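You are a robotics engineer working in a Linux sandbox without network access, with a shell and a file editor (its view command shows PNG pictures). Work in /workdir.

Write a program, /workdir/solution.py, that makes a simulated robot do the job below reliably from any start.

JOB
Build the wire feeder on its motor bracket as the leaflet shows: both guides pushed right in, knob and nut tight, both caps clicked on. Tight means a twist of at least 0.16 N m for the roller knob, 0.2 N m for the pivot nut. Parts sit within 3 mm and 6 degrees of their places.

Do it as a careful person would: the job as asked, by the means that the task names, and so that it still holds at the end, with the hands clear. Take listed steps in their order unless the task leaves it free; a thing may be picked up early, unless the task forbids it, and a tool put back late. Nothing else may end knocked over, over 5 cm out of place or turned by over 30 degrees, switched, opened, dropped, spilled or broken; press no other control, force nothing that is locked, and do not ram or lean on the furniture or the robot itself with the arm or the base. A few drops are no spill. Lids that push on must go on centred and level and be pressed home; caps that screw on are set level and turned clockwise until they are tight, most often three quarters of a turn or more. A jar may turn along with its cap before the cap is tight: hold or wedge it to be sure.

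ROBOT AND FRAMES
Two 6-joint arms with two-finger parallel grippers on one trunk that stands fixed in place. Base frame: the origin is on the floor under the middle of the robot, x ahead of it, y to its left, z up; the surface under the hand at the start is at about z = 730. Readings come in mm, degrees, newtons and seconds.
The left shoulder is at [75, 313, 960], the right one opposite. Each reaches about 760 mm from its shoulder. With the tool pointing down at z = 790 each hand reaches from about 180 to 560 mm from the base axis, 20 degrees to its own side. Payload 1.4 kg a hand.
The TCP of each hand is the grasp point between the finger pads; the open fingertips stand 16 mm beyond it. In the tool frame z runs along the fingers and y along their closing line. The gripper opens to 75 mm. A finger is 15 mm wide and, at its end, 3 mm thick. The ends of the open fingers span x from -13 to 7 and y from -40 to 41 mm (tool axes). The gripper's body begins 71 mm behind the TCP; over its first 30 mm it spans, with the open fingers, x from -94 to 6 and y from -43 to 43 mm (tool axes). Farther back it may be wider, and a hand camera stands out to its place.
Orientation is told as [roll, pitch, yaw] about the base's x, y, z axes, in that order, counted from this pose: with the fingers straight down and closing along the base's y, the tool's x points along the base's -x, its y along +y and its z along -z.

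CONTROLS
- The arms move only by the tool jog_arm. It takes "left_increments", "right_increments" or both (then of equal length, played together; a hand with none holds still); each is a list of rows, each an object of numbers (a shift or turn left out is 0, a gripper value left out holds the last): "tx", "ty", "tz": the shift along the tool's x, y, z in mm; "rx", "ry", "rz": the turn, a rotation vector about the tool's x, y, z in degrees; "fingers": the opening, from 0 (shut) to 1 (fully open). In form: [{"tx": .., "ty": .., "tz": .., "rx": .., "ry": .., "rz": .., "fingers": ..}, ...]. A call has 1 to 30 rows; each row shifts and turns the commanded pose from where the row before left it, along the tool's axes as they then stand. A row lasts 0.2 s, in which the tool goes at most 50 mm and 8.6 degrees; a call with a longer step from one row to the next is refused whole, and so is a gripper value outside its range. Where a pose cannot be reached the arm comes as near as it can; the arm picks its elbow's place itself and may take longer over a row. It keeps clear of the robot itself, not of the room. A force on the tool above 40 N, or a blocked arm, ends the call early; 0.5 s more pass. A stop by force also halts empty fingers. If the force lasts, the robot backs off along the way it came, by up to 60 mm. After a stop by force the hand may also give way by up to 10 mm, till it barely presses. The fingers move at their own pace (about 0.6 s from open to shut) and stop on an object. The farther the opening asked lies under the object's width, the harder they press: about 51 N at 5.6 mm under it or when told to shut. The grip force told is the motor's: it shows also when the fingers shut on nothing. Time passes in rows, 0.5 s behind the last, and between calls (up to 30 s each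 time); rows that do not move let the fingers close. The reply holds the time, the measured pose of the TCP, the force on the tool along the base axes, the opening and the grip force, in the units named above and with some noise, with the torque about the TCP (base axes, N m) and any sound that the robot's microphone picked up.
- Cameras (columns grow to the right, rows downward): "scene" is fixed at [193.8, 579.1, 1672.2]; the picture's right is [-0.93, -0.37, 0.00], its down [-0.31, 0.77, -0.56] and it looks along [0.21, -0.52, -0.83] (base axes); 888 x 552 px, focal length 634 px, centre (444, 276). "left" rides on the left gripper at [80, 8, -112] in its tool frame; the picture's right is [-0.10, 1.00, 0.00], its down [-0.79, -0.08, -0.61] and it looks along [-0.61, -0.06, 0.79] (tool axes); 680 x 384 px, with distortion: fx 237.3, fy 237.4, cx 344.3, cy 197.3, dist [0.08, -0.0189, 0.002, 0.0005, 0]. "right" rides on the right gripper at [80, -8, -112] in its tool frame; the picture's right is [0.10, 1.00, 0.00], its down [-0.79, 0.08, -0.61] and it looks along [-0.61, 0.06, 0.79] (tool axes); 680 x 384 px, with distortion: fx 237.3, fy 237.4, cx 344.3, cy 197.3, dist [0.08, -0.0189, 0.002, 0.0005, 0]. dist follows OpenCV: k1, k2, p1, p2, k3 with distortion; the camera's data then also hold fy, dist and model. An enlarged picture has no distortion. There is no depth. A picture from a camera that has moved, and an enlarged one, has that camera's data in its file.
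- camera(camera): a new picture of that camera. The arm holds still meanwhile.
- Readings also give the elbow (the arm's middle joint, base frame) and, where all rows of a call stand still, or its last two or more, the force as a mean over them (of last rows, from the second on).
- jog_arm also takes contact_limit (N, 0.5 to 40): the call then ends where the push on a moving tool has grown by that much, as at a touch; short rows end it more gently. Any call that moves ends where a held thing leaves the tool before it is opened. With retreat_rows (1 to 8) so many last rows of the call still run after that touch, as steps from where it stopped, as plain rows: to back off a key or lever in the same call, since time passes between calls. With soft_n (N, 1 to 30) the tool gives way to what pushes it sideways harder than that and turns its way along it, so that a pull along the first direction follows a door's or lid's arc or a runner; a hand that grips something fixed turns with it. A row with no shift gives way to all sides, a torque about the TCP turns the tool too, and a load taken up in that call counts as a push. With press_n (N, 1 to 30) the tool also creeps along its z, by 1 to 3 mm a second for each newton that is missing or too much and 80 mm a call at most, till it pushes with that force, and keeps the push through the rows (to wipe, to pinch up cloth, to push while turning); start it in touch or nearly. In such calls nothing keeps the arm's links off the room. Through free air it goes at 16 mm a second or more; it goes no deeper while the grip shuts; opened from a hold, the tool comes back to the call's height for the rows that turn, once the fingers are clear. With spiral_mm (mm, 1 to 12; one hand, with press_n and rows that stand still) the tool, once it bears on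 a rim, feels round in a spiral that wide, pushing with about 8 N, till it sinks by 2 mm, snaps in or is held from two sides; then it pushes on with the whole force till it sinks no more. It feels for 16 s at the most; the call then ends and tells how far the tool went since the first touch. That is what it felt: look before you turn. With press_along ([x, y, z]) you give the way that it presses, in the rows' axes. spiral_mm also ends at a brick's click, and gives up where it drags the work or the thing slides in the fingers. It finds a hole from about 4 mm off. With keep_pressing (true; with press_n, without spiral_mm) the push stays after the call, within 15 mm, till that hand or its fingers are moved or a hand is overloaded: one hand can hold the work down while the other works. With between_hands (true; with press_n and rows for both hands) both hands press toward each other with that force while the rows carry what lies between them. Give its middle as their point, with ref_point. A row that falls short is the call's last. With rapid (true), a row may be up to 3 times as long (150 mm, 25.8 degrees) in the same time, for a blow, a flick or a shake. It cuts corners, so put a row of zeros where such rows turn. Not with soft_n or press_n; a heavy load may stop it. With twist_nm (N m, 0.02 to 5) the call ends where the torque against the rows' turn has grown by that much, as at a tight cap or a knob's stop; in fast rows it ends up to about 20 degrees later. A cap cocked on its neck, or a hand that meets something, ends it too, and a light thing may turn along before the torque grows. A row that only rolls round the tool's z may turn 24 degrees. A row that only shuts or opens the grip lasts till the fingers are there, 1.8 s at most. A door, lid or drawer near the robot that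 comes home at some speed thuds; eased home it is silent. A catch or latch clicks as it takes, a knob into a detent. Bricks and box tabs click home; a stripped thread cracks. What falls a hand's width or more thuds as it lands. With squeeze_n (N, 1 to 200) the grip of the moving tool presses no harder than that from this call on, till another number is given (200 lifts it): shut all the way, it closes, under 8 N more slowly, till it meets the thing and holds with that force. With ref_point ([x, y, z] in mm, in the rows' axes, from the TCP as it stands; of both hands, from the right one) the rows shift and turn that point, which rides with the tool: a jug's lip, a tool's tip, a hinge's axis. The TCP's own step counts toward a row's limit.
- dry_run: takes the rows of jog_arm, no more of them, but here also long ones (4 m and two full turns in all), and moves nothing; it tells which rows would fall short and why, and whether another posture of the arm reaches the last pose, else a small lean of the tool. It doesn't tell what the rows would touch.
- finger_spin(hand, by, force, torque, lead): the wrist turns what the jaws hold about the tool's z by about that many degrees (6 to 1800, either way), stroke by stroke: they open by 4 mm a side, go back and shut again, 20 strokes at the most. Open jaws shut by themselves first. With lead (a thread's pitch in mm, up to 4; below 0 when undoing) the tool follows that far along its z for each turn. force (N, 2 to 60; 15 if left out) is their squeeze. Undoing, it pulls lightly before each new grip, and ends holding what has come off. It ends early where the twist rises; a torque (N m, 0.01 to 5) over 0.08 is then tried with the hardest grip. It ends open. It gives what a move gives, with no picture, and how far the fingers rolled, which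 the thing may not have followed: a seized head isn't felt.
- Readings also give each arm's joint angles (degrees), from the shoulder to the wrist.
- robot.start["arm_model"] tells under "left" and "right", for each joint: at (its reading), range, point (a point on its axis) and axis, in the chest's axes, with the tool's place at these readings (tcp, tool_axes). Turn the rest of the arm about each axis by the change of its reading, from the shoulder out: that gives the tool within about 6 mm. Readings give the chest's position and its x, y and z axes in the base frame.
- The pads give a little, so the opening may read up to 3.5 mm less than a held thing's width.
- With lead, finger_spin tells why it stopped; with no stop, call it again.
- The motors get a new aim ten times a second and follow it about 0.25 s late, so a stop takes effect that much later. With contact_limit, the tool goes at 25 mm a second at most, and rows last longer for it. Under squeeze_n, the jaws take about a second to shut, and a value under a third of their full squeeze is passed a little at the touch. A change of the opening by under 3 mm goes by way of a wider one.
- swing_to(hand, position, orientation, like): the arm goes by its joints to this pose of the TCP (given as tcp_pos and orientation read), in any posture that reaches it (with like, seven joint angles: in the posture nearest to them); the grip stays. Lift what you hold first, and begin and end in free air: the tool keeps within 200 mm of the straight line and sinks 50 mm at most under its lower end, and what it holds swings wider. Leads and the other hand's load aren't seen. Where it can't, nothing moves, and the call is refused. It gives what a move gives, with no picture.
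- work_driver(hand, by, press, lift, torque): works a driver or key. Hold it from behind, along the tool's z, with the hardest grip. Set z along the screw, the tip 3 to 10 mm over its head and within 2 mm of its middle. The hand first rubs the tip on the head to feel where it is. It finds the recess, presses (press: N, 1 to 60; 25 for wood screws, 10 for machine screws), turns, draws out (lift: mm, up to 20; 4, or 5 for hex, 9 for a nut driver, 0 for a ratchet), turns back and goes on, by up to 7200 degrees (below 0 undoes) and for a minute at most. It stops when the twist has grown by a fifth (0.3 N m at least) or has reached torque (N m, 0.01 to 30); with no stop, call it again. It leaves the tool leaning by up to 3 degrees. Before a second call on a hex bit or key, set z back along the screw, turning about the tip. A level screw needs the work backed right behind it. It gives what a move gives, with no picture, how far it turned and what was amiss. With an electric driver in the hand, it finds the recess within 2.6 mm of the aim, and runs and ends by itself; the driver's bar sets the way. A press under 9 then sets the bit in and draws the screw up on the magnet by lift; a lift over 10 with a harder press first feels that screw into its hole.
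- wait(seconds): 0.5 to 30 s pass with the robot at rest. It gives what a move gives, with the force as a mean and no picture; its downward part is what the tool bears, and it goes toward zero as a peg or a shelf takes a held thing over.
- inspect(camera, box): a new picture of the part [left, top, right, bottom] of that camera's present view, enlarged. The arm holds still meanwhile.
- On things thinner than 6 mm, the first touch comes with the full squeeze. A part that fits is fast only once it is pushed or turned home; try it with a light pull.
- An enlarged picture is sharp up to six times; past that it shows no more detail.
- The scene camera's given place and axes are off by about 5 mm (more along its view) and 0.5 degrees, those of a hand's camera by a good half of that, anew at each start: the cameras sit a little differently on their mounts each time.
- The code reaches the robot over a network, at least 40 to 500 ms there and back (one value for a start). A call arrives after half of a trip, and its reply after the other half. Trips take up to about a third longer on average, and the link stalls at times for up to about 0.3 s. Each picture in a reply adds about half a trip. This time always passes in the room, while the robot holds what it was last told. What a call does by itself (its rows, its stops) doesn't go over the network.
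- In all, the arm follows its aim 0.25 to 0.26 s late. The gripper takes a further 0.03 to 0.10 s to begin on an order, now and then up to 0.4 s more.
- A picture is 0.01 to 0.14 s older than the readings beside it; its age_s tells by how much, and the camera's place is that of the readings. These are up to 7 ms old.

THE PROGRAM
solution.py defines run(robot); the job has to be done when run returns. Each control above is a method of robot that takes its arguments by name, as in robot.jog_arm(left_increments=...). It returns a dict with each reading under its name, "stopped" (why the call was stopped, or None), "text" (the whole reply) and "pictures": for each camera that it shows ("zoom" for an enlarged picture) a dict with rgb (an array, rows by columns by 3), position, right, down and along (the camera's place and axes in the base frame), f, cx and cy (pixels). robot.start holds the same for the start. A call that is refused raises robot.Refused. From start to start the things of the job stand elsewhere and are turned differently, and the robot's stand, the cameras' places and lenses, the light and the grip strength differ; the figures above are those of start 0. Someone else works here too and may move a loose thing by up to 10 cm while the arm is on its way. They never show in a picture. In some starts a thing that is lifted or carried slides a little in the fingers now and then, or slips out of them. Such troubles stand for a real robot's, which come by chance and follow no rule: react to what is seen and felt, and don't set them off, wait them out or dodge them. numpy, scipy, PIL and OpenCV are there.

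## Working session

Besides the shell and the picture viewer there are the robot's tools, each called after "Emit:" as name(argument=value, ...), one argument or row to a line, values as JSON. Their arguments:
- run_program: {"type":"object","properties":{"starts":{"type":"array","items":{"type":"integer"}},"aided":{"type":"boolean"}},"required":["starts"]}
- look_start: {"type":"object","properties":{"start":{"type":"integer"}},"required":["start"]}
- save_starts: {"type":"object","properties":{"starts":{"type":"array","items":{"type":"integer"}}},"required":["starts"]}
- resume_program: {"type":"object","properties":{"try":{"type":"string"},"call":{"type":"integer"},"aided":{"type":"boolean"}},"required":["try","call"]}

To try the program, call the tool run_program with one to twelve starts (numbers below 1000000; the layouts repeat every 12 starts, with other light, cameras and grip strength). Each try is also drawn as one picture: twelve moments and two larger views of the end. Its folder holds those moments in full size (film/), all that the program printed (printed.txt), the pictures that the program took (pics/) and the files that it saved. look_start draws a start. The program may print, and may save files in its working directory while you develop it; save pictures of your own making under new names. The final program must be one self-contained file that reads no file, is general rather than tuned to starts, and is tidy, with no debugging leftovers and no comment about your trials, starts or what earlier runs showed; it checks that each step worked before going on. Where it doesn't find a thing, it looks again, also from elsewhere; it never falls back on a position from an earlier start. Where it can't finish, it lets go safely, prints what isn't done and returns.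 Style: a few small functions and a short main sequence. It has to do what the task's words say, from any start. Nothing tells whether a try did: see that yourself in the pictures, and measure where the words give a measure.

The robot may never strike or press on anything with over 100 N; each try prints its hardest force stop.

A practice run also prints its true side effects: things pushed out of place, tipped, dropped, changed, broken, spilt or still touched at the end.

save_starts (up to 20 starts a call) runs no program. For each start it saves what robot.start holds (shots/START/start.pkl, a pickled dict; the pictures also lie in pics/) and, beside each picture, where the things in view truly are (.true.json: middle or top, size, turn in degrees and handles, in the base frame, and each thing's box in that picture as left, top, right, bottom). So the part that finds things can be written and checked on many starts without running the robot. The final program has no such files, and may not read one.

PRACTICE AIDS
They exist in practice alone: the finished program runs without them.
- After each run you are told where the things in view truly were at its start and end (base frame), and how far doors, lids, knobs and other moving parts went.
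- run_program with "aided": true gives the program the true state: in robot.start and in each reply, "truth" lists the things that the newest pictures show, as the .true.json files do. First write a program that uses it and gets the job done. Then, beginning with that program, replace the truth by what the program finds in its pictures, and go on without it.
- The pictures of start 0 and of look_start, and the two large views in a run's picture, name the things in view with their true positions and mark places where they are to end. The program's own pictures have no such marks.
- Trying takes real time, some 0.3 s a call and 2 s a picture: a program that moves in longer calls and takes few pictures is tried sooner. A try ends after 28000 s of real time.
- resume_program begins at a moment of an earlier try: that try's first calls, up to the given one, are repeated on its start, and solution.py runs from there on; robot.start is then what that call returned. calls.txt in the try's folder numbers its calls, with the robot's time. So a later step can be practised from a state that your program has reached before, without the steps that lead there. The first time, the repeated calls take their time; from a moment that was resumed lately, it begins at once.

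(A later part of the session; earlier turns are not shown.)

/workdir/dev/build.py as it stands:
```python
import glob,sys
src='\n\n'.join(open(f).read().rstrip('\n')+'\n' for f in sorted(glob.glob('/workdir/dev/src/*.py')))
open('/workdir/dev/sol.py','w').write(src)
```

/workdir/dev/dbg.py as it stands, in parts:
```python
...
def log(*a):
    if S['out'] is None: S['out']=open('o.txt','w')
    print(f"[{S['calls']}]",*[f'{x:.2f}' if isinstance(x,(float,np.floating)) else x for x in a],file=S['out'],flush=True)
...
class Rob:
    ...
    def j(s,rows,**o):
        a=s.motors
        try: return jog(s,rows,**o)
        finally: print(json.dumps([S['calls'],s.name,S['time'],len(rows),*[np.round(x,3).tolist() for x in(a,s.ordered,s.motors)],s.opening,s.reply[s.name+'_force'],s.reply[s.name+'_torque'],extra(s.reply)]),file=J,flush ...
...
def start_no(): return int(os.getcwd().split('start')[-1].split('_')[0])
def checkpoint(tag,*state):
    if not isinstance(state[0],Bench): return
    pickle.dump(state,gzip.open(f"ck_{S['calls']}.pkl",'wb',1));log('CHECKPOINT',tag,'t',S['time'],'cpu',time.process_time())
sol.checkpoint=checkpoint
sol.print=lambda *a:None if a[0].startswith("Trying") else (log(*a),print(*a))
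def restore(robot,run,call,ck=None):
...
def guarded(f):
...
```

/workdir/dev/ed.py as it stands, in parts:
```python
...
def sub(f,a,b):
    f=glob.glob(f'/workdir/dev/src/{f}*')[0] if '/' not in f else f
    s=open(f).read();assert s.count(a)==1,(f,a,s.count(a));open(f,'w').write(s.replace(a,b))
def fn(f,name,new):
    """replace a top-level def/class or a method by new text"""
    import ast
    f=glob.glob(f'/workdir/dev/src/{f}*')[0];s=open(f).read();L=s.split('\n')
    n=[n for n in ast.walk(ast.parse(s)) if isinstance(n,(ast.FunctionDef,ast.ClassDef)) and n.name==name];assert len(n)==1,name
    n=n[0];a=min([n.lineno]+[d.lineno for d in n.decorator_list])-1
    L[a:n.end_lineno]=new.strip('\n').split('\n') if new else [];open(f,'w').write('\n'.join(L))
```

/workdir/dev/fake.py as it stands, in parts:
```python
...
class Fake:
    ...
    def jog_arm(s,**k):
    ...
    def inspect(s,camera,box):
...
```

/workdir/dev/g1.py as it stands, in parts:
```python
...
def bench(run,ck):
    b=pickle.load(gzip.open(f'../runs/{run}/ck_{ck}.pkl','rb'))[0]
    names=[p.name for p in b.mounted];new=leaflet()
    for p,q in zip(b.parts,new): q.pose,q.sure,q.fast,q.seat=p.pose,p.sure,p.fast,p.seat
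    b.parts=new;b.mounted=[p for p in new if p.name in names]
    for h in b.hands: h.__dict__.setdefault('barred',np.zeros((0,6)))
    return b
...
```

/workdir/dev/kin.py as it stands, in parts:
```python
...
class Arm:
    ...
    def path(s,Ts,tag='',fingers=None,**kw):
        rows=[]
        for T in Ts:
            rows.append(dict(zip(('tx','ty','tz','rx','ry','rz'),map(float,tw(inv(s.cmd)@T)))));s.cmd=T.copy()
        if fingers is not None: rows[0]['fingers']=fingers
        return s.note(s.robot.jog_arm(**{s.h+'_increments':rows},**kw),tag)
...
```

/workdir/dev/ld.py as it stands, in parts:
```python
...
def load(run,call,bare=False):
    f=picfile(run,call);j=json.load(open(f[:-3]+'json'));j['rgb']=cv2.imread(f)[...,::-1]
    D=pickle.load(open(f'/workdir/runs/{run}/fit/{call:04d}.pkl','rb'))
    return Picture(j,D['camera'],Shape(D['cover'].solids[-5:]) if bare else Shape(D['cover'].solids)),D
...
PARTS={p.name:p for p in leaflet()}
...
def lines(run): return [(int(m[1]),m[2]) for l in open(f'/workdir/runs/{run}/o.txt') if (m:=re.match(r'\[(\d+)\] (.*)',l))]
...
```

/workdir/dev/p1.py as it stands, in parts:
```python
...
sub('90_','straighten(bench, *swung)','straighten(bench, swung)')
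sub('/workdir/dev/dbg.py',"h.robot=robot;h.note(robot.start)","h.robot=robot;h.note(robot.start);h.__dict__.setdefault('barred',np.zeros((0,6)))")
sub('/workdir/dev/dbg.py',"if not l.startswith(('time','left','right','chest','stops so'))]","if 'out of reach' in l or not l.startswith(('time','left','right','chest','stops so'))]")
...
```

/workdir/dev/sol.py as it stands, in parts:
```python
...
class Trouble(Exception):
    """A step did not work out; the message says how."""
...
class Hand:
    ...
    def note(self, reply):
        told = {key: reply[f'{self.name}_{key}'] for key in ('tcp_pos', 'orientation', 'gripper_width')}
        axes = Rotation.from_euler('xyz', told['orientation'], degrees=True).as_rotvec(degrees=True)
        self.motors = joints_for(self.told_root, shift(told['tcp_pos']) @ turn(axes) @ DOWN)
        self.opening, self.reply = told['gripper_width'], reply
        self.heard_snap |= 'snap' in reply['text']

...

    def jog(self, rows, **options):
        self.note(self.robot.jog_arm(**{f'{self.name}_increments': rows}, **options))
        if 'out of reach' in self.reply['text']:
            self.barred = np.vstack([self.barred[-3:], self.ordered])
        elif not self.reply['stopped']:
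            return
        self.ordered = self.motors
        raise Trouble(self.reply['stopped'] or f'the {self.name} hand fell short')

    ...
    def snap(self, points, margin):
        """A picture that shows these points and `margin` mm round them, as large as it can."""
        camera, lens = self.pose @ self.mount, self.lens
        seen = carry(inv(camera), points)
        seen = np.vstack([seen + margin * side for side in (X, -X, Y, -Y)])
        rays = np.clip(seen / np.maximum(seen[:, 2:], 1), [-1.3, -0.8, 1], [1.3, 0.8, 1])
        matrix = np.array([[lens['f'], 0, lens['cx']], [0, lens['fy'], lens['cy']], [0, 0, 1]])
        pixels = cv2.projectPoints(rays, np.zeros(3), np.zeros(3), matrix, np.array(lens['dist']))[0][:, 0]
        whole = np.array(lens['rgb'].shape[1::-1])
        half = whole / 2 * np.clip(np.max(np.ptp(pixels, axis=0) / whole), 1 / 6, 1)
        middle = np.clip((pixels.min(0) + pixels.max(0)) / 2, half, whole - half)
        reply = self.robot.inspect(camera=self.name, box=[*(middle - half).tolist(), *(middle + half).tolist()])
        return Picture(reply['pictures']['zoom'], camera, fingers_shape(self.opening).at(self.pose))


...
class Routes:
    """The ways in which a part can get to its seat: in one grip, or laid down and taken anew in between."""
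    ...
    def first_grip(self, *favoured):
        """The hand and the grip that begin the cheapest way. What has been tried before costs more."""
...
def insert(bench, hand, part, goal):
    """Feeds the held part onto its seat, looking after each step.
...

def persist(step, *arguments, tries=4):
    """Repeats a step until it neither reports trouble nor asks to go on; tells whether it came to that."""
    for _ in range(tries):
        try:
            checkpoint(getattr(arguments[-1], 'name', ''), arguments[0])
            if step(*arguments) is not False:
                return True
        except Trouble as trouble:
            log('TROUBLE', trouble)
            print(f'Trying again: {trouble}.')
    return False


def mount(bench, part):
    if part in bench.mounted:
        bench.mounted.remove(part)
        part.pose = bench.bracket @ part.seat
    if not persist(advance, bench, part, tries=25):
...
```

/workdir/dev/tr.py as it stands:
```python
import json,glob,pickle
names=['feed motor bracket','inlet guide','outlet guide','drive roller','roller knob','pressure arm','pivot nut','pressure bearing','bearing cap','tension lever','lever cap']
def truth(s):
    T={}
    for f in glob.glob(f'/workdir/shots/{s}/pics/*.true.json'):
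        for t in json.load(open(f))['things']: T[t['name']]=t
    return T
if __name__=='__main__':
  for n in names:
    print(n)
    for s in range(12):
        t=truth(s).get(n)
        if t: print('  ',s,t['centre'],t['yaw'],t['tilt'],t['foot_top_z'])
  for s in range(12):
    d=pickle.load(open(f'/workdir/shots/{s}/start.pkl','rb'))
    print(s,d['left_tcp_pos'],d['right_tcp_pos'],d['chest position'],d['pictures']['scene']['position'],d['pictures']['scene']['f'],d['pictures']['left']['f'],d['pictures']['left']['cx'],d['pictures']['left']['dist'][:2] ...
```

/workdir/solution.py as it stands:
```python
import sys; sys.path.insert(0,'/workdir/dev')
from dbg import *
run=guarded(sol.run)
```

```bash
cd /workdir/dev; cat q5.py; cat g1.py; cat ed.py; cat tb; cat rg; sed -n 1,80p fake.py
```

```text
from ld import *
run=sys.argv[1]
for d in sorted(glob.glob(f'/workdir/runs/{run}_*')):
    r=d.split('/')[-1];seen=set();out=[]
    sol.log=lambda *a:out.append(f'{a[1].split()[-1][:3]} {a[2]:.0f} {a[9]}/{a[11]:.0f}/{a[12]}')
    for c,l in lines(r):
        n=[k for k in PARTS if l.startswith('CHECKPOINT '+k)]
        if n and n[0] not in seen:
            seen.add(n[0]);b=pickle.load(gzip.open(f'{d}/ck_{c}.pkl','rb'))[0]
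            i=list(PARTS).index(n[0]);p=PARTS[n[0]];p.pose,p.seat,p.tried=b.parts[i].pose,b.parts[i].seat,[];b.parts[i]=p
            try: Routes(b,p).first_grip()
            except Trouble: pass
    print(r[-2:],' | '.join(out))
from ld import *
def bench(run,ck):
    b=pickle.load(gzip.open(f'../runs/{run}/ck_{ck}.pkl','rb'))[0]
    names=[p.name for p in b.mounted];new=leaflet()
    for p,q in zip(b.parts,new): q.pose,q.sure,q.fast,q.seat=p.pose,p.sure,p.fast,p.seat
    b.parts=new;b.mounted=[p for p in new if p.name in names]
    for h in b.hands: h.__dict__.setdefault('barred',np.zeros((0,6)))
    return b
def first_ck(run,name): return ([c for c,l in lines(run) if l.startswith('CHECKPOINT '+name)] or [None])[0]
def gmap(b,poses=(),part=None):
    g=b.ground;im=np.zeros(g.levels.shape+(3,),np.uint8);im[g.levels==0]=(150,120,80);im[g.levels==10]=(60,160,90);im[g.levels==23]=(255,255,255)
    im=cv2.resize(im,None,fx=2,fy=2,interpolation=0)
    def put(s,col):
        for c,_ in s.solids: cv2.polylines(im,[cv2.convexHull((c[:,:2]-g.CORNER)[:,::-1].astype(np.int32))],True,col,1)
    put(b.obstacles(),(0,0,255))
    for T in poses: put(part.shape.at(T),(255,0,0))
    return im[:640,100:1300][::-1,::-1]
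if __name__=='__main__':
  ims=[]
  for run in ('037_start38','037_start47','037_start36','037_start46'):
    b=bench(run,first_ck(run,'tension'));p=b.parts[8];R=Routes(b,p);G=[g[0] for g in R.resting_places()];print(len(G),list(free_spots(b)));ims.append(gmap(b,G,p))
    print(R.direct.min(2).round(0))
  show(ims,2,.7)
import glob
def sub(f,a,b):
    f=glob.glob(f'/workdir/dev/src/{f}*')[0] if '/' not in f else f
    s=open(f).read();assert s.count(a)==1,(f,a,s.count(a));open(f,'w').write(s.replace(a,b))
def fn(f,name,new):
    """replace a top-level def/class or a method by new text"""
    import ast
    f=glob.glob(f'/workdir/dev/src/{f}*')[0];s=open(f).read();L=s.split('\n')
    n=[n for n in ast.walk(ast.parse(s)) if isinstance(n,(ast.FunctionDef,ast.ClassDef)) and n.name==name];assert len(n)==1,name
    n=n[0];a=min([n.lineno]+[d.lineno for d in n.decorator_list])-1
    L[a:n.end_lineno]=new.strip('\n').split('\n') if new else [];open(f,'w').write('\n'.join(L))
#!/bin/bash
# trouble summary: tb 035
cd /workdir/runs
for d in $1_*; do echo "== $d $(tail -2 $d/o.txt | cut -c1-60 | tr '\n' ' ')"; awk '/CHECKPOINT/{p=$3" "$4} /TROUBLE|Error/{c=$1; $1="";$2=""; k=p":"substr($0,1,70); if(!(k in n)){o[++m]=k; f[k]=c}; n[k]++} END{for(i=1;i<=m;i++)print "  "f[o[i]], n[o[i]]"x", o[i]}' $d/o.txt; done
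#!/bin/bash
# log range: rg 035_start25 from to [exclude]
awk -F'[][]' -v a=$2 -v b=$3 '$2>=a && $2<=b' /workdir/runs/$1/o.txt | grep -v "${4:-\] bracket\|\] swing}" | tr -s ' ' | cut -c1-140
"""crude offline stand-in for the robot, to catch crashes: python3 fake.py layout [drop chance]"""
import os,sys;os.makedirs('/tmp/fk',exist_ok=True);sys.path.insert(0,'/workdir/dev');os.chdir('/tmp/fk');os.system('rm -rf /tmp/fk/*')
from dbg import *
import runpy
COL=dict(zip(tr.names[1:],[(30,70,200),(200,150,30),(170,170,175),(50,50,55),(140,140,145),(200,150,30),(200,70,40),(230,230,235),(200,40,40),(230,190,30)]))
class Fake:
    class Refused(Exception): pass
    def __init__(s,n,drop):
        s.start=pickle.load(open(f'/workdir/shots/{n}/start.pkl','rb'));s.b=b=Bench(s);T=tr.truth(n);t=T['feed motor bracket'];s.drop=drop;s.rng=np.random.default_rng(n)
        b.bracket=shift(*t['centre'][:2],730)@turn(Z,t['yaw'])
        for p in b.parts: p.pose=true_pose(p,T[p.name]);p.left=2.;p.on=False
        s.P={h.name:h.pose for h in b.hands};s.M={h.name:h.mount for h in b.hands};s.w=dict(left=75,right=75);s.held={};s.tq=0
    def reply(s,stop=None):
        r=dict(time=0,stopped=stop,text='time')
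        for h,P in s.P.items(): r.update({h+'_tcp_pos':P[:3,3].tolist(),h+'_orientation':Rotation.from_matrix((P@DOWN)[:3,:3]).as_euler('xyz',degrees=True).tolist(),h+'_gripper_width':float(s.w[h]),h+'_gripper_force':0,h+'_force':[0,0,0],h+'_torque':[0,0,s.tq]})
        return r
    def fall(s,p,near):
        R=resting_turns(p);up=p.pose[2,:3]
        if near:
            if p.round: p.pose=p.pose@turn(Z,np.degrees(np.arctan2(-up[1],-up[0])));up=p.pose[2,:3]
            r=min(R,key=lambda r:angle_between(r[2,:3],up));Q=aimed(p.pose,r[2,:3],Z);Q[:3,3]=0
        else: Q=turn(Z,s.rng.uniform(0,360))@R[s.rng.integers(len(R))]
        c=carry(p.pose,p.mark)*[1,1,0]+730*Z
        while norm(c-s.b.bracket[:3,3])<150: c+=unit(c-s.b.bracket[:3,3])*10
        p.pose=laid(p,Q,c)
    def jog_arm(s,**k):
        for h in s.P:
            rows=k.get(h+'_increments',[]);assert len(rows)<=30
            for r in rows:
                st=np.array([r.get(x,0) for x in('tx','ty','tz','rx','ry','rz')],float);m=3 if k.get('rapid') else 1;assert norm(st[:3])<=50*m and norm(st[3:])<=8.6*m,st
                s.P[h]=s.P[h]@from_step(st);s.tq=0
                if h in s.held:
                    p,H=s.held[h];p.pose=s.P[h]@H;A=s.b.bracket@p.seat;o=(inv(A)@p.pose)[:3,3]
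                    if p.torque and norm(o)<9:
                        p.left=max(0,p.left-st[5]/360);s.tq=1.2*(p.left==0 and st[5]>.3);d=shift(0,0,max(0,p.left-o[2]) if abs(st[5])<3 else p.left-o[2]);s.P[h]=d@s.P[h];p.pose=d@p.pose
                        for hh in HANDS:
                            if hh.name==h: hh.ordered=joints_for(hh.told_root,d@tool_pose(hh.told_root,hh.ordered))
                    elif norm(st[:3])>15 and s.rng.random()<s.drop:
                        del s.held[h];s.w[h]=0;s.fall(p,False);log('FAKE DROP',p.pose[:3,3],p.pose[:3,2]);return s.reply('the held thing left the tool')
                if 'fingers' in r:
                    w=r['fingers']*75
                    if h in s.held and w>s.w[h]:
                        p,H=s.held.pop(h)
                        if p.pose[2,3]<775: s.fall(p,True)
                        else: A=s.b.bracket@p.seat;p.pose=A@shift(0,0,p.left*bool(p.torque))
                    for p in s.b.parts:
                        if h not in s.held and w<p.width-2<s.w[h] and norm(carry(inv(s.P[h])@p.pose,np.mean(p.grip,0))-11*Z)<9: s.held[h]=p,inv(s.P[h])@p.pose
                    s.w[h]=s.held[h][0].width-1.7 if h in s.held else w
        return s.reply()
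    def wait(s,**k): return s.reply()
    def inspect(s,camera,box):
        L=s.start['pictures'][camera];K=np.array([[L['f'],0,L['cx']],[0,L['fy'],L['cy']],[0,0,1]]);u=cv2.undistortPoints(np.reshape(box,(2,1,2)).astype(float),K,np.array(L['dist']))[:,0]
        f=680/(u[1,0]-u[0,0]);c=np.array([340,192])-f*u.mean(0);im=np.full((384,680,3),(180,160,122),np.uint8);d=dict(rgb=im,f=f,cx=c[0],cy=c[1])
        pic=Picture(d,s.P[camera]@s.M[camera],Shape());F=fingers_shape(s.w[camera])
        T=[(s.b.bare_bracket,s.b.bracket,(60,60,66))]+[(p.shape,p.pose,COL[p.name]) for p in sorted(s.b.parts,key=lambda p:p.pose[2,3])]+[(F,s.P[camera],(40,40,40))]
        allc=joined(a.plain().at(P) for a,P,_ in T).at(inv(pic.camera))
        for a,P,col in T: im[pic.silhouette(a.at(P),0)]=col
        for a,P,col in T[:-1]:
            if pic.shows(pic.project(carry(inv(pic.camera)@P,a.corners()))).any():
                _,px,n,_=visible_edges(a,inv(pic.camera)@P,pic,allc)
                for p,t in zip(px,n[:,::-1]*[1,-1]*f/250): cv2.line(im,tuple(((p-t)*16).astype(int)),tuple(((p+t)*16).astype(int)),[x*.6 if sum(col)>250 else x*2 for x in col],1,cv2.LINE_AA,4)
        return dict(pictures=dict(zoom=d))
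HANDS=[];r=Fake(int(sys.argv[1]),float(sys.argv[2]) if len(sys.argv)>2 else 0)
i=sol.Hand.__init__;sol.Hand.__init__=lambda s,*a:(i(s,*a),HANDS.append(s))[0]
dr=sol.Hand.drive
def drive(s,*a,**k): s.friction=np.zeros(6);dr(s,*a,**k)
sol.Hand.drive=drive
runpy.run_path('/workdir/solution.py')['run'](r)
```

```bash
cd /workdir/dev; cat > q5.py <<'EOF'
from g1 import *
import resource
run=sys.argv[1]
for d in sorted(glob.glob(f'/workdir/runs/{run}_*')):
    r=d.split('/')[-1];seen=set();out=[]
    sol.log=lambda *a:out.append(f'{a[1].split()[-1][:3]} {a[2]:.0f}{"*" if a[2]<a[4]-.01 else ""} {a[9]}/{a[11]:.0f}/{a[12]}{"H" if a[14] else ""}')
    tm=0
    for c,l in lines(r):
        n=[k for k in PARTS if l.startswith('CHECKPOINT '+k)]
        if n and n[0] not in seen:
            seen.add(n[0]);b=bench(r,c)
            p=b.parts[list(PARTS).index(n[0])]
            if p.pose is None: continue
            t=time.process_time()
            try: Routes(b,p).first_grip()
            except Trouble: pass
            tm=max(tm,time.process_time()-t)
    print(r[-2:],' | '.join(out),f'{tm:.1f}s',resource.getrusage(0).ru_maxrss//1000,'MB')
EOF
python3 build.py; time python3 q5.py 037; python3 q5.py 035
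```

```text
36 gui 10 0/-105/5 | gui 22* 180/90/4 | rol 8 60/-30/4 | kno 4 135/8/2 | arm 8 0/-8/3 | nut 4 120/-15/2 | bea 16 240/-30/5 | cap 5 0/0/2 | lev 26* 180/120/2H | cap 6 0/0/2 4.4s 190 MB
37 gui 5 180/68/4 | gui 5 180/68/4 | rol 5 30/8/3 | kno 3 30/0/1 | arm 22* 0/82/3H | nut 5 315/-22/2 | bea 11 60/0/5 | cap 5 315/0/2 | lev 13 0/15/3 | cap 4 0/0/2 6.6s 199 MB
38 gui 5 180/68/4 | gui 5 180/68/4 | rol 10 315/-38/4 | kno 3 330/0/1 | arm 27* 0/22/2 | nut 4 345/8/0 | bea 11 270/8/5 | cap 8 165/15/3 | lev 8 0/8/3 3.3s 220 MB
39 gui 7 180/75/4 | gui 18 0/-120/3 | rol 5 0/0/2 | kno 5 300/8/2 | arm 6 0/0/3 | nut 4 285/-15/2 | bea 11 285/8/5 | cap 5 300/0/2 | lev 9 150/8/3 | cap 7 345/-22/4 0.7s 243 MB
40 gui 21* 0/-90/0 | gui 3 0/-90/2 | rol 5 210/-15/3 | kno 3 300/0/1 | arm 8 195/-15/4 | nut 5 285/-22/2 1.3s 243 MB
41 gui 8 180/68/4 | gui 5 180/68/4 | rol 11 240/-38/4 | kno 4 345/0/1 | arm 11 165/15/4 | nut 5 90/-22/2 0.5s 243 MB
42 gui 4 180/75/4 | gui 11 180/90/5 | rol 7 0/-22/3 | kno 5 45/-15/2 | arm 22* 0/82/3H | nut 5 120/-22/2 | bea 13 135/0/5 | cap 5 0/-8/3 | lev 31* 210/-30/5 | cap 5 285/0/2 6.6s 284 MB
43 gui 5 180/75/4 | gui 3 0/-82/2 | rol 7 0/-45/2 | kno 5 0/-15/2 | arm 22* 180/-90/3H | nut 6 30/-30/2 5.0s 284 MB
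44 gui 4 180/75/4 | gui 11 0/-90/2 | rol 5 240/0/2 | kno 3 195/0/1 | arm 8 195/-8/3 | nut 5 0/-22/2 | bea 12 45/0/5 | cap 10 165/22/3 0.6s 284 MB
45 gui 5 180/68/4 | gui 3 0/-90/2 | rol 7 75/-15/3 | kno 3 90/0/1 | arm 7 165/-8/3 | nut 7 270/-30/2 | bea 17 255/8/5 | cap 9 165/15/3 | lev 17* 180/90/4H | cap 4 0/0/2 7.3s 284 MB
46 gui 4 180/75/4 | gui 3 0/-82/2 | rol 6 240/8/3 | kno 22* 180/75/2 | arm 10 165/15/4 | nut 4 0/-15/0 | bea 13 165/0/5 | lev 8 195/0/3 | cap 4 0/0/2 13.6s 305 MB
47 gui 28* 0/-135/5 | gui 6 0/-98/2 | rol 5 15/-15/3 | kno 4 330/0/1 | arm 12 345/-22/3 | nut 11 270/-45/2 | bea 36* 195/-30/5 | cap 5 0/0/2 | lev 19* 180/75/2H 10.4s 305 MB
24 gui 10 0/-105/5 | gui 22* 180/82/4 | rol 8 45/-30/4 | kno 4 300/0/1 | arm 7 195/-22/4 | nut 4 120/-15/2 | bea 16 270/-30/5 | cap 5 0/0/2 | lev 29* 15/-105/3H | cap 6 0/0/2 4.4s 184 MB
25 gui 5 180/68/4 | gui 5 180/68/4 | rol 5 30/0/2 | kno 3 15/0/1 | arm 22* 0/82/3H | nut 5 330/-22/2 | bea 12 75/0/5 | cap 5 345/0/2 | lev 14 0/15/3 6.8s 197 MB
26 gui 5 180/68/4 | gui 5 180/68/4 | rol 10 315/-38/4 | kno 3 0/0/1 | arm 27* 0/22/2 3.3s 197 MB
27 gui 7 180/75/4 | gui 18 0/-120/3 | rol 5 15/0/2 | kno 5 135/8/2 | arm 6 0/0/3 | nut 4 285/-15/2 | bea 11 255/8/5 | cap 5 0/0/2 | lev 9 150/8/3 | cap 7 0/-22/4 0.8s 233 MB
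28 gui 21* 0/-90/0 | gui 3 0/-82/2 | rol 5 285/-15/3 | kno 3 300/0/1 | arm 7 0/-15/4 | nut 5 285/-22/2 | bea 17 165/15/5 | cap 49* 30/-150/0 | lev 6 0/0/3 | cap 4 30/0/2 18.4s 306 MB
29 gui 7 180/68/4 | gui 5 180/68/4 | rol 11 255/-38/4 | kno 4 345/0/1 | arm 8 165/8/3 | nut 5 135/-22/2 | bea 18 0/-15/5 | cap 8 285/-15/3 | lev 8 0/-15/3 | cap 5 285/0/2 0.7s 306 MB
30 gui 4 180/75/4 | gui 11 180/90/5 | rol 6 0/-22/3 | kno 5 30/-15/2 | arm 22* 0/82/3H | nut 5 225/-22/2 | bea 13 345/0/5 | cap 5 330/-8/3 | lev 26* 195/68/3H 7.7s 306 MB
31 gui 5 180/75/4 | gui 3 0/-82/2 | rol 6 0/-38/2 | kno 5 0/-15/2 | arm 23* 180/-90/3H | nut 6 45/-30/2 | bea 46* 0/-30/5 | cap 9 300/-22/4 | lev 9 0/-8/3 | cap 5 0/0/2 11.9s 306 MB
32 gui 4 180/75/4 | gui 10 0/-90/2 | rol 5 135/0/2 | kno 3 105/0/1 | arm 8 195/-8/3 | nut 5 345/-22/2 | bea 12 45/0/5 | cap 10 165/22/3 | lev 18* 0/-105/2H 5.6s 306 MB
33 gui 5 180/68/4 | gui 3 0/-90/2 | rol 7 90/-15/3 | kno 3 75/0/1 | arm 8 165/-8/3 | nut 7 240/-30/2 | bea 14 195/8/5 | cap 5 315/0/2 | lev 16* 180/90/4H 8.4s 306 MB
34 gui 4 180/75/4 | gui 3 0/-82/2 | rol 6 15/0/2 | kno 7 180/38/4 | arm 8 165/8/3 | nut 4 0/-15/0 | bea 14 165/0/5 | cap 16 315/30/4 | lev 9 195/0/3 | cap 4 0/0/2 1.1s 306 MB
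35 gui 28* 0/-135/5 | gui 6 0/-98/2 | rol 5 15/-15/3 | kno 4 330/0/1 | arm 12 345/-22/3 | nut 11 285/-45/2 | bea 37* 210/-30/5 | cap 5 0/0/2 | lev 19* 180/75/2H 11.3s 308 MB
real	1m52.723s
user	1m50.886s
sys	0m0.499s
```

```bash
cd /workdir/dev; cat > p2.py <<'EOF'
from ed import *
fn('90_','persist','''
def persist(step, *arguments, tries=4):
    """Repeats a step until it neither reports trouble nor asks to go on; tells whether it came to that."""
    troubles = []
    for _ in range(tries):
        try:
            checkpoint(getattr(arguments[-1], 'name', ''), arguments[0])
            if step(*arguments) is not False:
                return True
        except Trouble as trouble:
            log('TROUBLE', trouble)
            print(f'Trouble: {trouble}.')
            troubles.append(str(trouble))
            if troubles.count(str(trouble)) > 6:
                break
    return False
''')
sub('40_','''    def jog(self, rows, **options):
        self.note(self.robot.jog_arm(**{f'{self.name}_increments': rows}, **options))
''','''    def call(self, control, **arguments):
        try:
            return getattr(self.robot, control)(**arguments)
        except self.robot.Refused as refusal:
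            self.ordered = self.motors
            raise Trouble(f'{control} was refused ({refusal})') from refusal

    def jog(self, rows, **options):
        self.note(self.call('jog_arm', **{f'{self.name}_increments': rows}, **options))
''')
sub('40_',"self.robot.inspect(camera=self.name,","self.call('inspect', camera=self.name,")
sub('/workdir/dev/dbg.py','startswith("Trying")','startswith("Trouble")')
EOF
python3 p2.py; python3 build.py; ./rg 037_start43 560 860 '\] bracket' | head -150
```

```text
[563] CHECKPOINT pivot nut t 757.70 cpu 98.62
[564] swing pressure arm [ 0.45 0.46 0.08 -0.03 0.14 -0.2 ] 0.67
[565] seated pivot nut [-0.52 0.39 6.04 0.4 0.35 0. ] 0.85
[569] swing pressure arm [ 0.57 0.18 0.34 -0.13 0.06 -0.05] 0.61
[570] seated pivot nut [ 0.07 0. 5.68 -0.37 -0.01 0. ] 0.76
[571] at grip [-2.76 -3.49 -4.68 0.85 -0.32 -0.33]
[572] at grip [ 2.87 2.15 7.26 -0.79 0.01 -0.07]
[573] at grip [ -7.05 -4.63 -13.38 1. -0.23 -0.77]
[575] stroke 21 -0.01 0.00
[579] swing pressure arm [ 0.16 -0.04 -0.03 -0.06 -0.11 -0.15] 0.60
[580] seated pivot nut [-0.03 0.08 5.44 -0.31 -0.37 -0. ] 0.79
[581] at grip [ 0.5 0.72 1.26 -0.37 0.04 0.04]
[582] at grip [-0.6 -0.26 0.09 0.22 -0.06 0.21]
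[584] stroke 22 0.01 24.00
[588] swing pressure arm [ 0.15 0.1 -0.11 -0.09 -0.06 -0.19] 0.59
[589] seated pivot nut [-0.03 -0.06 5.11 -0.32 0.01 -0. ] 0.70
[590] at grip [-0.51 0.6 1.4 -0.1 -0. -0.16]
[591] at grip [ 0.76 0.29 -2.04 -0.35 -0. 0.28]
[592] at grip [-0.38 -0.71 0.54 0.24 0.1 -0.08]
[594] stroke 22 -0.03 24.00
[598] swing pressure arm [ 0.15 0.03 -0.02 -0.06 -0.03 -0.17] 0.60
[599] seated pivot nut [ 0.08 -0.01 4.7 -0.3 -0.13 0. ] 0.73
[600] at grip [ 0.32 0.75 0.64 -0.47 0.04 0. ]
[602] stroke 22 -0.04 23.80
[606] swing pressure arm [-0.07 -0.11 -0.03 -0.11 -0.04 -0.16] 0.59
[607] seated pivot nut [ 0.18 -0.24 4.31 -0.33 -0.09 -0. ] 0.69
[608] at grip [-0.96 -0.88 -0.64 0.16 -0.08 -0.09]
[609] at grip [-2.53 -2.63 -3.39 0.61 -0.09 -0.36]
[610] at grip [-2.47 -2.46 -4.12 0.61 -0.09 -0.36]
[612] stroke 22 -0.05 23.50
[616] swing pressure arm [-0.08 -0.01 -0.05 -0.09 -0.04 -0.23] 0.61
[617] seated pivot nut [ 0.03 0.04 3.72 -0.24 -0.14 0. ] 0.73
[618] at grip [-0.11 1.45 2.5 -0.01 -0.08 -0. ]
[619] at grip [ 3.26 3.12 2.32 -0.76 0.12 0.44]
[620] at grip [-0.14 0.85 1.13 0.09 -0.08 0.17]
[622] stroke 22 0.03 24.00
[626] swing pressure arm [-0.02 0.13 -0.12 -0.07 -0.07 -0.33] 0.60
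[627] seated pivot nut [ 0.02 -0.02 3.36 -0.29 -0.03 -0. ] 0.73
[628] at grip [-0.74 -0.39 -0.3 -0.04 -0.1 -0.03]
[630] stroke 22 -0.02 24.00
[634] swing pressure arm [-0.09 0.17 -0.18 -0.03 -0.15 -0.36] 0.58
[635] seated pivot nut [ 0.05 -0.03 2.92 -0.31 -0.23 0. ] 0.72
[636] at grip [ 1.78 0.81 1.9 -0.26 0.25 -0. ]
[637] at grip [ 0.37 1.9 1.54 -0.37 -0.04 0.35]
[638] at grip [ 1.95 0.44 2.61 -0.12 0.05 0.09]
[640] stroke 22 0.00 23.80
[644] swing pressure arm [-0.08 -0.04 0.01 -0.02 -0.04 -6.51] 0.62
[645] seated pivot nut [ 0.06 -0.32 1.9 -0.17 -0.27 0. ] 0.72
[646] at grip [-0.39 -0.76 -2.18 0.02 0.04 -0.03]
[647] at grip [ 0.28 0. 2.16 -0.13 -0.05 -0.11]
[648] at grip [ 2.28 2.1 0.76 -0.33 0.05 0.41]
[650] stroke 22 0.04 23.50
[654] swing pressure arm [-0.02 0.17 -0.13 0.09 -0.12 -6.65] 0.63
[655] seated pivot nut [-0.03 0.27 1.95 -0.15 -0.15 -0. ] 0.70
[656] at grip [ 0.1 0.68 0. -0.13 0.13 0.08]
[658] stroke 22 -0.03 23.80
[662] swing pressure arm [ 0.01 0.1 -0.05 0.05 -0.12 -6.67] 0.60
[663] seated pivot nut [ 0.03 -0.01 1.58 -0.25 -0.09 -0. ] 0.72
[664] at grip [ 2.52 2.59 4.24 -0.63 -0.26 0.34]
[665] at grip [-1.46 -0.51 -1.6 0.07 0.03 -0.02]
[666] at grip [ 0.45 -0.05 0.08 0.22 -0.07 -0.11]
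[668] tighten 0.02 0.07 23.80 -0.94
[669] tighten 0.05 0.13 23.80 -0.98
[670] tighten 0.02 0.06 23.80 -1.41
[671] tighten 0.08 0.13 23.80 -1.43
[672] tighten 0.04 0.09 23.80 -1.54
[673] tighten 0.08 0.17 23.80 -1.42
[674] tighten 0.09 0.16 23.80 -1.27
[675] tighten 0.05 0.11 23.80 -2.00
[676] tighten 0.08 0.18 23.80 -1.41
[677] tighten 0.07 0.17 23.80 -2.26
[678] tighten 0.02 0.11 23.80 -1.81
[679] tighten 0.04 0.11 23.80 -2.64
[680] tighten 0.06 0.16 23.80 -2.61
[681] tighten 0.03 0.10 23.80 -3.06
[682] tighten 0.06 0.17 23.80 -3.28
[683] tighten -0.01 0.09 23.80 -3.06
[684] tighten -0.02 0.12 23.80 -3.32
[685] tighten 0.01 0.14 23.80 -3.45
[686] tighten -0.00 0.09 23.80 -3.06
[687] tighten 0.02 0.13 23.80 -3.24
[688] tighten 0.00 0.09 23.80 -3.22
[692] swing pressure arm [-0.3 -0.14 0.22 0.08 0.02 -6.66] 0.62
[693] seated pivot nut [-0.28 -0.46 0.71 -0.49 0.08 -0. ] 0.68
[694] at grip [-1.84 -1.66 -2.35 0.4 0. -0.42]
[695] at grip [ 0.56 -0.38 0.27 -0. -0.09 -0.07]
[697] tighten 0.05 0.11 23.80 0.68
[698] tighten -0.02 0.08 23.80 0.80
[699] tighten 0.04 0.11 23.80 0.59
[700] tighten 0.07 0.14 23.80 0.28
[701] tighten 0.08 0.13 23.80 0.08
[702] tighten 0.11 0.13 23.80 -0.18
[703] tighten 0.06 0.10 23.80 0.05
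[704] tighten 0.05 0.17 23.80 0.01
[705] tighten 0.05 0.14 23.80 -0.18
[706] tighten 0.04 0.14 23.80 0.03
[707] tighten 0.03 0.15 23.80 -0.22
[708] tighten 0.05 0.17 23.80 -0.64
[709] tighten 0.00 0.05 23.80 -1.02
[710] tighten 0.04 0.15 23.80 -1.18
[711] tighten 0.01 0.14 23.80 -1.19
[712] tighten -0.00 0.13 23.80 -1.27
[713] tighten 0.01 0.12 23.80 -0.82
[714] tighten 0.01 0.10 23.80 -1.16
[715] tighten 0.01 0.11 23.80 -1.28
[716] tighten -0.00 0.14 23.80 -1.36
[717] tighten -0.04 0.09 23.80 -1.01
[721] swing pressure arm [-0.24 0.06 0.05 0.08 -0.01 -6.72] 0.62
[722] seated pivot nut [-0.05 0.08 0.69 -0.25 -0.02 -0. ] 0.70
[723] at grip [-0.88 -1.49 -1.64 0.15 0.16 -0.25]
[724] at grip [-0.44 -0.66 -3.18 0.1 -0.04 0.02]
[725] at grip [ 0.33 0.17 -1.2 -0.05 0.06 0.1 ]
[727] tighten 0.04 0.10 23.50 -0.64
[728] tighten 0.05 0.11 23.50 -0.98
[729] tighten 0.08 0.12 23.50 -0.99
[730] tighten 0.04 0.08 23.50 -1.12
[731] tighten 0.08 0.15 23.50 -1.11
[732] tighten 0.06 0.12 23.50 -1.28
[733] tighten -0.00 0.07 23.50 -2.03
[734] tighten 0.08 0.15 23.50 -1.73
[735] tighten 0.04 0.13 23.50 -1.96
[736] tighten 0.05 0.18 23.50 -2.23
[737] tighten 0.03 0.11 23.50 -1.67
[738] tighten -0.00 0.09 23.50 -2.50
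[739] tighten 0.07 0.16 23.20 -2.78
[740] tighten 0.01 0.07 23.20 -2.94
[741] tighten -0.00 0.11 23.20 -3.06
[742] tighten 0.04 0.16 23.20 -3.16
[743] tighten 0.03 0.13 23.20 -3.12
[744] tighten -0.00 0.11 23.20 -2.94
[745] tighten -0.01 0.06 23.20 -2.86
[746] tighten -0.02 0.10 23.20 -3.04
[747] tighten -0.04 0.05 23.20 -2.34
[751] swing pressure arm [-0.2 0.18 -0.09 -0. -0.03 -6.7 ] 0.59
[752] seated pivot nut [-0.04 0.15 0.23 -0.21 -0.09 0. ] 0.72
[753] at grip [ 0.73 1.21 1.65 -0.18 0.01 -0.09]
[754] at grip [ 0.89 0.87 1.2 -0.28 0.01 0.08]
[755] at grip [-0.3 -0.36 0.28 -0.03 0.01 -0.01]
[757] tighten 0.01 0.08 23.50 0.45
[758] tighten 0.03 0.13 23.50 0.01
[759] tighten 0.12 0.13 23.50 -0.09
[760] tighten 0.04 0.14 23.50 0.07
[761] tighten 0.09 0.13 23.50 -0.31
[762] tighten 0.08 0.14 23.50 -0.39
[763] tighten 0.06 0.10 23.50 -0.44
[764] tighten 0.06 0.13 23.50 -0.40
[765] tighten 0.03 0.14 23.50 -0.42
[766] tighten 0.04 0.12 23.50 -0.55
[767] tighten 0.04 0.10 23.50 -0.61
[768] tighten 0.03 0.10 23.50 -1.73
```

```bash
cd /workdir/dev; cat jg.py; cat ps.py; python3 jg.py 037_start43 566 584; python3 ps.py 037_start43 566 584
```

```text
import sys,json,numpy as np
np.set_printoptions(precision=2,suppress=True,linewidth=200,formatter={'float':lambda x:f'{x:6.2f}'})
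a0=int(sys.argv[2]) if len(sys.argv)>2 else 0;a1=int(sys.argv[3]) if len(sys.argv)>3 else 1e9
for l in open(f'/workdir/runs/{sys.argv[1]}/jog.txt'):
    c,h,t,n,a,o,m,w,F,T,x=json.loads(l);a,o,m=map(np.array,(a,o,m))
    if a0<=c<=a1: print(c,h[0],n,'mv',m-a,'lag',o-m,F,*x)
from ld import *
run,a,z=sys.argv[1],int(sys.argv[2]),int(sys.argv[3])
ck=max(int(f.split('_')[-1][:-4]) for f in glob.glob(f'../runs/{run}/ck_*.pkl'))
b=pickle.load(gzip.open(f'../runs/{run}/ck_{ck}.pkl','rb'))[0]
np.set_printoptions(precision=1)
for l in open(f'../runs/{run}/jog.txt'):
    j=json.loads(l);h=b.hands[j[1]=='right']
    if a<=j[0]<=z:
        T=tool_pose(h.root,np.array(j[6])+h.offsets)
        print(j[0],j[1][0],np.array(j[6]),'lag',np.subtract(j[5],j[6]),T[:3,3],'z',(100*T[:3,2]).astype(int),'F',j[8],'w',j[7])
566 l 30 mv [-10.93  -0.96   1.65  -1.52  60.70 166.79] lag [ -0.18  -1.11   1.09  -0.80   0.19   0.21] [8.4, -6.8, 1.2]
567 l 1 mv [ -0.08  -0.13   0.65  -0.36   0.02   0.15] lag [ -0.10  -0.98   0.64  -0.65   0.16   0.06] [10.8, -8.3, 0.4]
568 l 1 mv [  0.06   0.01   0.24  -0.11  -0.00  -0.06] lag [ -0.11  -0.98   0.35  -0.57   0.09   0.10] [-0.8, 0.9, -1.3]
571 l 5 mv [ -0.11   8.22 -11.79   6.83  -0.14  -0.44] lag [  0.08   1.10   0.34   0.66  -0.73  -0.41] [-0.5, 1.0, 2.3]
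572 l 2 mv [  0.22   0.75   1.43  -0.38  -0.13   0.43] lag [  0.12   0.37  -0.08  -0.01  -0.62  -0.09] [5.9, -4.9, 1.4]
573 l 2 mv [ -0.27   0.16  -5.44   3.35   0.04  -0.02] lag [ -0.09  -1.69   4.45  -2.33  -0.57  -0.80] [7.5, -4.8, 0.3]
574 l 1 mv [  0.00  -0.45   0.66  -0.20  -0.03  -0.69] lag [ -0.15  -0.89   1.60  -0.78  -0.48   0.05] [7.5, -6.5, 1.4]
575 l 22 mv [ 10.83  -6.12  13.11  -9.11 -59.91 -157.50] lag [  0.46   1.74  -0.92   1.98   0.34  -0.47] [-11.1, 3.2, 0.0]
576 l 1 mv [ -0.08  -0.09  -0.10  -0.06  -0.05   0.11] lag [  0.08   0.09   0.10   0.06   0.05  -0.11] [-7.4, 2.8, -0.7]
577 l 1 mv [ -0.10  -0.01  -0.15   0.05   0.03   0.06] lag [  0.18   0.10   0.25   0.00   0.02  -0.17] [0.5, 0.8, 0.7]
578 l 21 mv [-10.64   6.14 -10.90   7.89  60.22 157.99] lag [ -0.22   1.51  -3.00   2.06   0.30   0.51] [-8.2, 7.9, -1.4]
581 l 2 mv [  0.01   2.16  -2.06   1.43  -0.27   0.23] lag [ -0.08   0.33   0.65  -0.11  -0.53   0.30] [5.2, -3.7, 0.4]
582 l 1 mv [  0.02  -1.10   1.86  -1.46   0.03  -0.54] lag [ -0.12  -0.56  -0.41   0.02  -0.02  -0.08] [-6.9, 6.1, -1.5]
583 l 1 mv [ -0.06  -0.30   0.80  -0.52  -0.00  -0.05] lag [ -0.04  -0.45  -0.85   0.24  -0.00  -0.21] [-5.6, 5.7, 0.2]
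584 l 23 mv [ 10.86   0.51  -0.70   0.37 -59.20 -166.32] lag [  0.23   2.16  -1.48   1.91  -0.48  -0.59] [-3.4, 0.4, 0.6]
566 l [-36.6  59.3  42.6  68.9  29.5  83.5] lag [-0.2 -1.1  1.1 -0.8  0.2  0.2] [515.   22.  863.2] z [ 39  33 -85] F [8.4, -6.8, 1.2] w 33.2
567 l [-36.6  59.2  43.3  68.6  29.6  83.7] lag [-0.1 -1.   0.6 -0.6  0.2  0.1] [514.   21.9 861.4] z [ 39  33 -85] F [10.8, -8.3, 0.4] w 33.2
568 l [-36.6  59.2  43.5  68.5  29.6  83.6] lag [-0.1 -1.   0.3 -0.6  0.1  0.1] [513.8  22.7 860.2] z [ 38  33 -85] F [-0.8, 0.9, -1.3] w 37.2
571 l [-36.7  67.4  31.7  75.3  29.4  83.2] lag [ 0.1  1.1  0.3  0.7 -0.7 -0.4] [514.9  20.2 840.8] z [ 34  36 -86] F [-0.5, 1.0, 2.3] w 37.2
572 l [-36.5  68.2  33.2  74.9  29.3  83.6] lag [ 0.1  0.4 -0.1 -0.  -0.6 -0.1] [511.4  24.8 827.6] z [ 32  37 -86] F [5.9, -4.9, 1.4] w 37.5
573 l [-36.7  68.3  27.7  78.2  29.3  83.6] lag [-0.1 -1.7  4.5 -2.3 -0.6 -0.8] [515.3  18.9 850.5] z [ 34  35 -86] F [7.5, -4.8, 0.3] w 37.2
574 l [-36.7  67.9  28.4  78.1  29.3  82.9] lag [-0.2 -0.9  1.6 -0.8 -0.5  0.1] [514.3  19.6 851.5] z [ 34  35 -86] F [7.5, -6.5, 1.4] w 1.0
575 l [-25.9  61.8  41.5  68.9 -30.6 -74.6] lag [ 0.5  1.7 -0.9  2.   0.3 -0.5] [512.6  29.9 847.3] z [-12 -49 -85] F [-11.1, 3.2, 0.0] w 0.0
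576 l [-26.   61.7  41.4  68.9 -30.7 -74.5] lag [ 0.1  0.1  0.1  0.1  0.  -0.1] [512.9  28.8 848.5] z [-12 -49 -85] F [-7.4, 2.8, -0.7] w 0.0
577 l [-26.1  61.7  41.2  68.9 -30.6 -74.4] lag [ 0.2  0.1  0.3  0.   0.  -0.2] [512.8  27.9 849.3] z [-12 -49 -85] F [0.5, 0.8, 0.7] w 37.0
578 l [-36.7  67.8  30.3  76.8  29.6  83.5] lag [-0.2  1.5 -3.   2.1  0.3  0.5] [513.6  21.1 843.7] z [ 34  36 -86] F [-8.2, 7.9, -1.4] w 37.0
581 l [-36.7  70.   28.3  78.3  29.3  83.8] lag [-0.1  0.3  0.6 -0.1 -0.5  0.3] [511.1  22.1 833.6] z [ 32  37 -86] F [5.2, -3.7, 0.4] w 37.0
582 l [-36.7  68.9  30.1  76.8  29.3  83.2] lag [-0.1 -0.6 -0.4  0.  -0.  -0.1] [512.1  21.7 835.1] z [ 33  37 -86] F [-6.9, 6.1, -1.5] w 37.0
583 l [-36.8  68.6  30.9  76.3  29.3  83.2] lag [-0.  -0.4 -0.8  0.2 -0.  -0.2] [511.6  21.5 834.2] z [ 33  37 -86] F [-5.6, 5.7, 0.2] w 24.0
584 l [-25.9  69.1  30.2  76.6 -29.9 -83.1] lag [ 0.2  2.2 -1.5  1.9 -0.5 -0.6] [517.7  31.1 832.6] z [-17 -46 -86] F [-3.4, 0.4, 0.6] w 24.0
```

```bash
cd /workdir/dev; cat > main2.py <<'EOF'
import sys; sys.path.insert(0,'/workdir/dev')
from dbg import *
def go(robot):
    C=[c for c in json.load(open('/workdir/dev/resume.json')) if c[0].endswith(f'start{start_no()}')]
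    def when(c): return max(j[2] for j in map(json.loads,open(f'/workdir/runs/{c[0]}/jog.txt')) if j[0]<=c[1])
    run,call,ck,first,last=min(C,key=lambda c:abs(when(c)-robot.start['time']))
    b=restore(robot,run,call,ck)
    for p in (b.parts+b.parts[:2])[first:last+1]:
        log('RESULT',p.name,mount(b,p))
    persist(park,b.busy)
run=guarded(go)
EOF
cp main2.py ../solution.py
for r in 43 47 38; do grep CHECKPOINT ../runs/037_start$r/o.txt | awk '{print $1,$3,$4}' | tr '\n' ' ' | cut -c1-900; echo; done; ./rg 037_start43 790 812 '\] bracket'
echo '[["037_start43",643,563,5,5],["037_start47",903,903,8,9],["037_start38",913,913,8,9],["037_start38",483,483,4,4]]' > resume.json
```

```text
[0] t 0 [3] t 5.70 [32] t 69.80 [98] inlet guide [147] inlet guide [149] outlet guide [211] outlet guide [213] drive roller [267] drive roller [269] roller knob [299] roller knob [472] roller knob [474] pressure arm [494] pressure arm [534] pressure arm [537] pivot nut [563] pivot nut [797] pivot nut [811] pivot nut [845] pivot nut [880] pivot nut [917] pivot nut [951] pivot nut [984] pivot nut [1019] pivot nut [1057] pivot nut [1091] pivot nut [1122] pivot nut [1156] pivot nut [1188] pivot nut [1223] pivot nut [1255] pivot nut [1290] pivot nut [1323] pivot nut [1356] pivot nut [1391] pivot nut [1426] pivot nut [1463] pivot nut [1498] pivot nut [1533] pivot nut [1571] pivot nut 

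[0] t 0 [3] t 6.50 [31] t 74.50 [96] inlet guide [113] inlet guide [176] inlet guide [178] outlet guide [252] outlet guide [254] drive roller [295] drive roller [297] roller knob [327] roller knob [500] roller knob [502] pressure arm [520] pressure arm [570] pressure arm [573] pivot nut [603] pivot nut [807] pivot nut [809] pressure bearing [824] pressure bearing [865] pressure bearing [867] bearing cap [901] bearing cap [903] tension lever [920] tension lever [921] tension lever [928] tension lever [932] tension lever [936] tension lever [940] tension lever [944] tension lever [948] tension lever [952] tension lever [956] tension lever [960] tension lever [964] tension lever [968] tension lever [972] tension lever [976] tension lever [980] tension lever [984] tension lever [988] tension lever [992] tension lever [996] tension lever [1000] tension lever [1004] tension lever [1008] tensio

[0] t 0 [3] t 5.00 [30] t 67.70 [75] inlet guide [134] inlet guide [136] outlet guide [211] outlet guide [236] outlet guide [238] drive roller [293] drive roller [298] roller knob [330] roller knob [481] roller knob [483] pressure arm [492] pressure arm [505] pressure arm [540] pressure arm [593] pressure arm [596] pivot nut [599] pivot nut [632] pivot nut [813] pivot nut [815] pressure bearing [857] pressure bearing [859] bearing cap [892] bearing cap [894] tension lever [913] tension lever [926] tension lever [933] tension lever [940] tension lever [947] tension lever [954] tension lever [961] tension lever [968] tension lever [975] tension lever [982] tension lever [989] tension lever [996] tension lever [1003] tension lever [1010] tension lever [1017] tension lever [1024] tension lever [1031] tension lever [1038] tension lever [1045] tension lever [1052] tension lever [1059] tension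 

[790] tighten 0.24 0.21 23.80 1.23
[791] tighten 0.29 0.32 23.80 0.83
[792] tighten 0.24 0.26 23.80 0.83
[793] tighten 0.29 0.31 23.80 0.68
[794] tighten 0.39 0.45 23.80 0.57
[797] CHECKPOINT pivot nut t 1091.90 cpu 106.48
[798] swing pressure arm [-0.47 -0.06 0.24 -0.05 0.17 -6.69] 0.76
[799] seated pivot nut [-0.35 -0.72 0.26 -0.47 0.34 -0. ] 0.76
[802] swing pressure arm [-0.05 -0.03 0. 0.07 0.06 -6.68] 0.67
[803] seated pivot nut [-0.08 0.03 0.04 0.07 0.28 0. ] 0.84
[804] at grip [-5.73 1.8 -7.04 -0.58 -0.1 0.68]
[805] at grip [ 1.16 -3.28 4.3 0.61 0.02 -0.16]
[806] at grip [ 0.55 -0.55 0.53 0.26 0.02 -0.08]
[807] closed 23.50 51.90
[811] CHECKPOINT pivot nut t 1111.60 cpu 107.57
[812] swing pressure arm [-0.19 0.16 -0.05 -0.08 0.02 -6.75] 0.72
```

Emit:
resume_program(
  try="037_start43",
  call=643,
)

```text
start 43: the program ran to its end; ended at 1124 s after 170 calls; force stops 0; side effects: none; picture: runs/038_start43/film.png
truly, at the start (base frame, mm): feed motor bracket middle [508.0, -21.0, 781.0], turned -80.0 degrees; drive roller middle [465.0, 132.0, 741.0], turned -161.0 degrees; inlet guide middle [512.0, 274.0, 746.0], turned 117.0 degrees; outlet guide middle [332.0, -174.0, 746.0], turned 20.0 degrees; pressure arm middle [568.0, 378.0, 744.0], turned -154.0 degrees; pressure bearing middle [591.0, -196.0, 734.0], turned 125.0 degrees; tension lever middle [261.0, -154.0, 738.0], turned -3.0 degrees; roller knob middle [326.0, 113.0, 738.0], turned 152.0 degrees; pivot nut middle [625.0, 182.0, 737.0], turned -2.0 degrees; bearing cap middle [296.0, -380.0, 736.0], turned -9.0 degrees; lever cap middle [368.0, -295.0, 746.0], turned 52.0 degrees; roller parts board middle [460.0, 230.0, 742.0], turned -90.0 degrees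; lever parts board middle [395.0, -243.0, 742.0], turned -82.0 degrees
truly, at the end (base frame, mm): feed motor bracket middle [507.0, -20.0, 781.0], turned -79.0 degrees; drive roller middle [472.0, -27.0, 808.0], turned -77.0 degrees; inlet guide middle [479.0, 24.0, 807.0], turned 100.0 degrees; outlet guide middle [497.0, -72.0, 807.0], turned -79.0 degrees; pressure arm middle [513.0, -20.0, 810.0], turned -79.0 degrees; pressure bearing middle [591.0, -196.0, 734.0], turned 125.0 degrees; tension lever middle [261.0, -154.0, 738.0], turned -3.0 degrees; roller knob middle [472.0, -27.0, 823.0], turned 144.0 degrees; pivot nut middle [515.0, 27.0, 817.0], turned -8.0 degrees; bearing cap middle [296.0, -380.0, 736.0], turned -9.0 degrees; lever cap middle [368.0, -295.0, 746.0], turned 52.0 degrees; castor wheel middle [426.0, -550.0, 746.0], turned to -0.1 degrees (shut 0.0, open 360.0); castor bag middle [433.0, -578.0, 751.0]; castor fork middle [433.0, -570.0, 750.0], turned to -1.6 degrees (shut 0.0, open 360.0); locking peg middle [322.0, -668.0, 747.0], turned -90.0 degrees; base castor middle [436.0, -589.0, 755.0], turned 174.0 degrees
truly, parts that move: castor wheel turns from 0 (shut) to 360 (open) degrees: -0.1 at the start, -0.1 to -0.1 on the way, -0.1 at the end; castor fork turns from 0 (shut) to 360 (open) degrees: -1.6 at the start, -1.6 to -1.6 on the way, -1.6 at the end
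```

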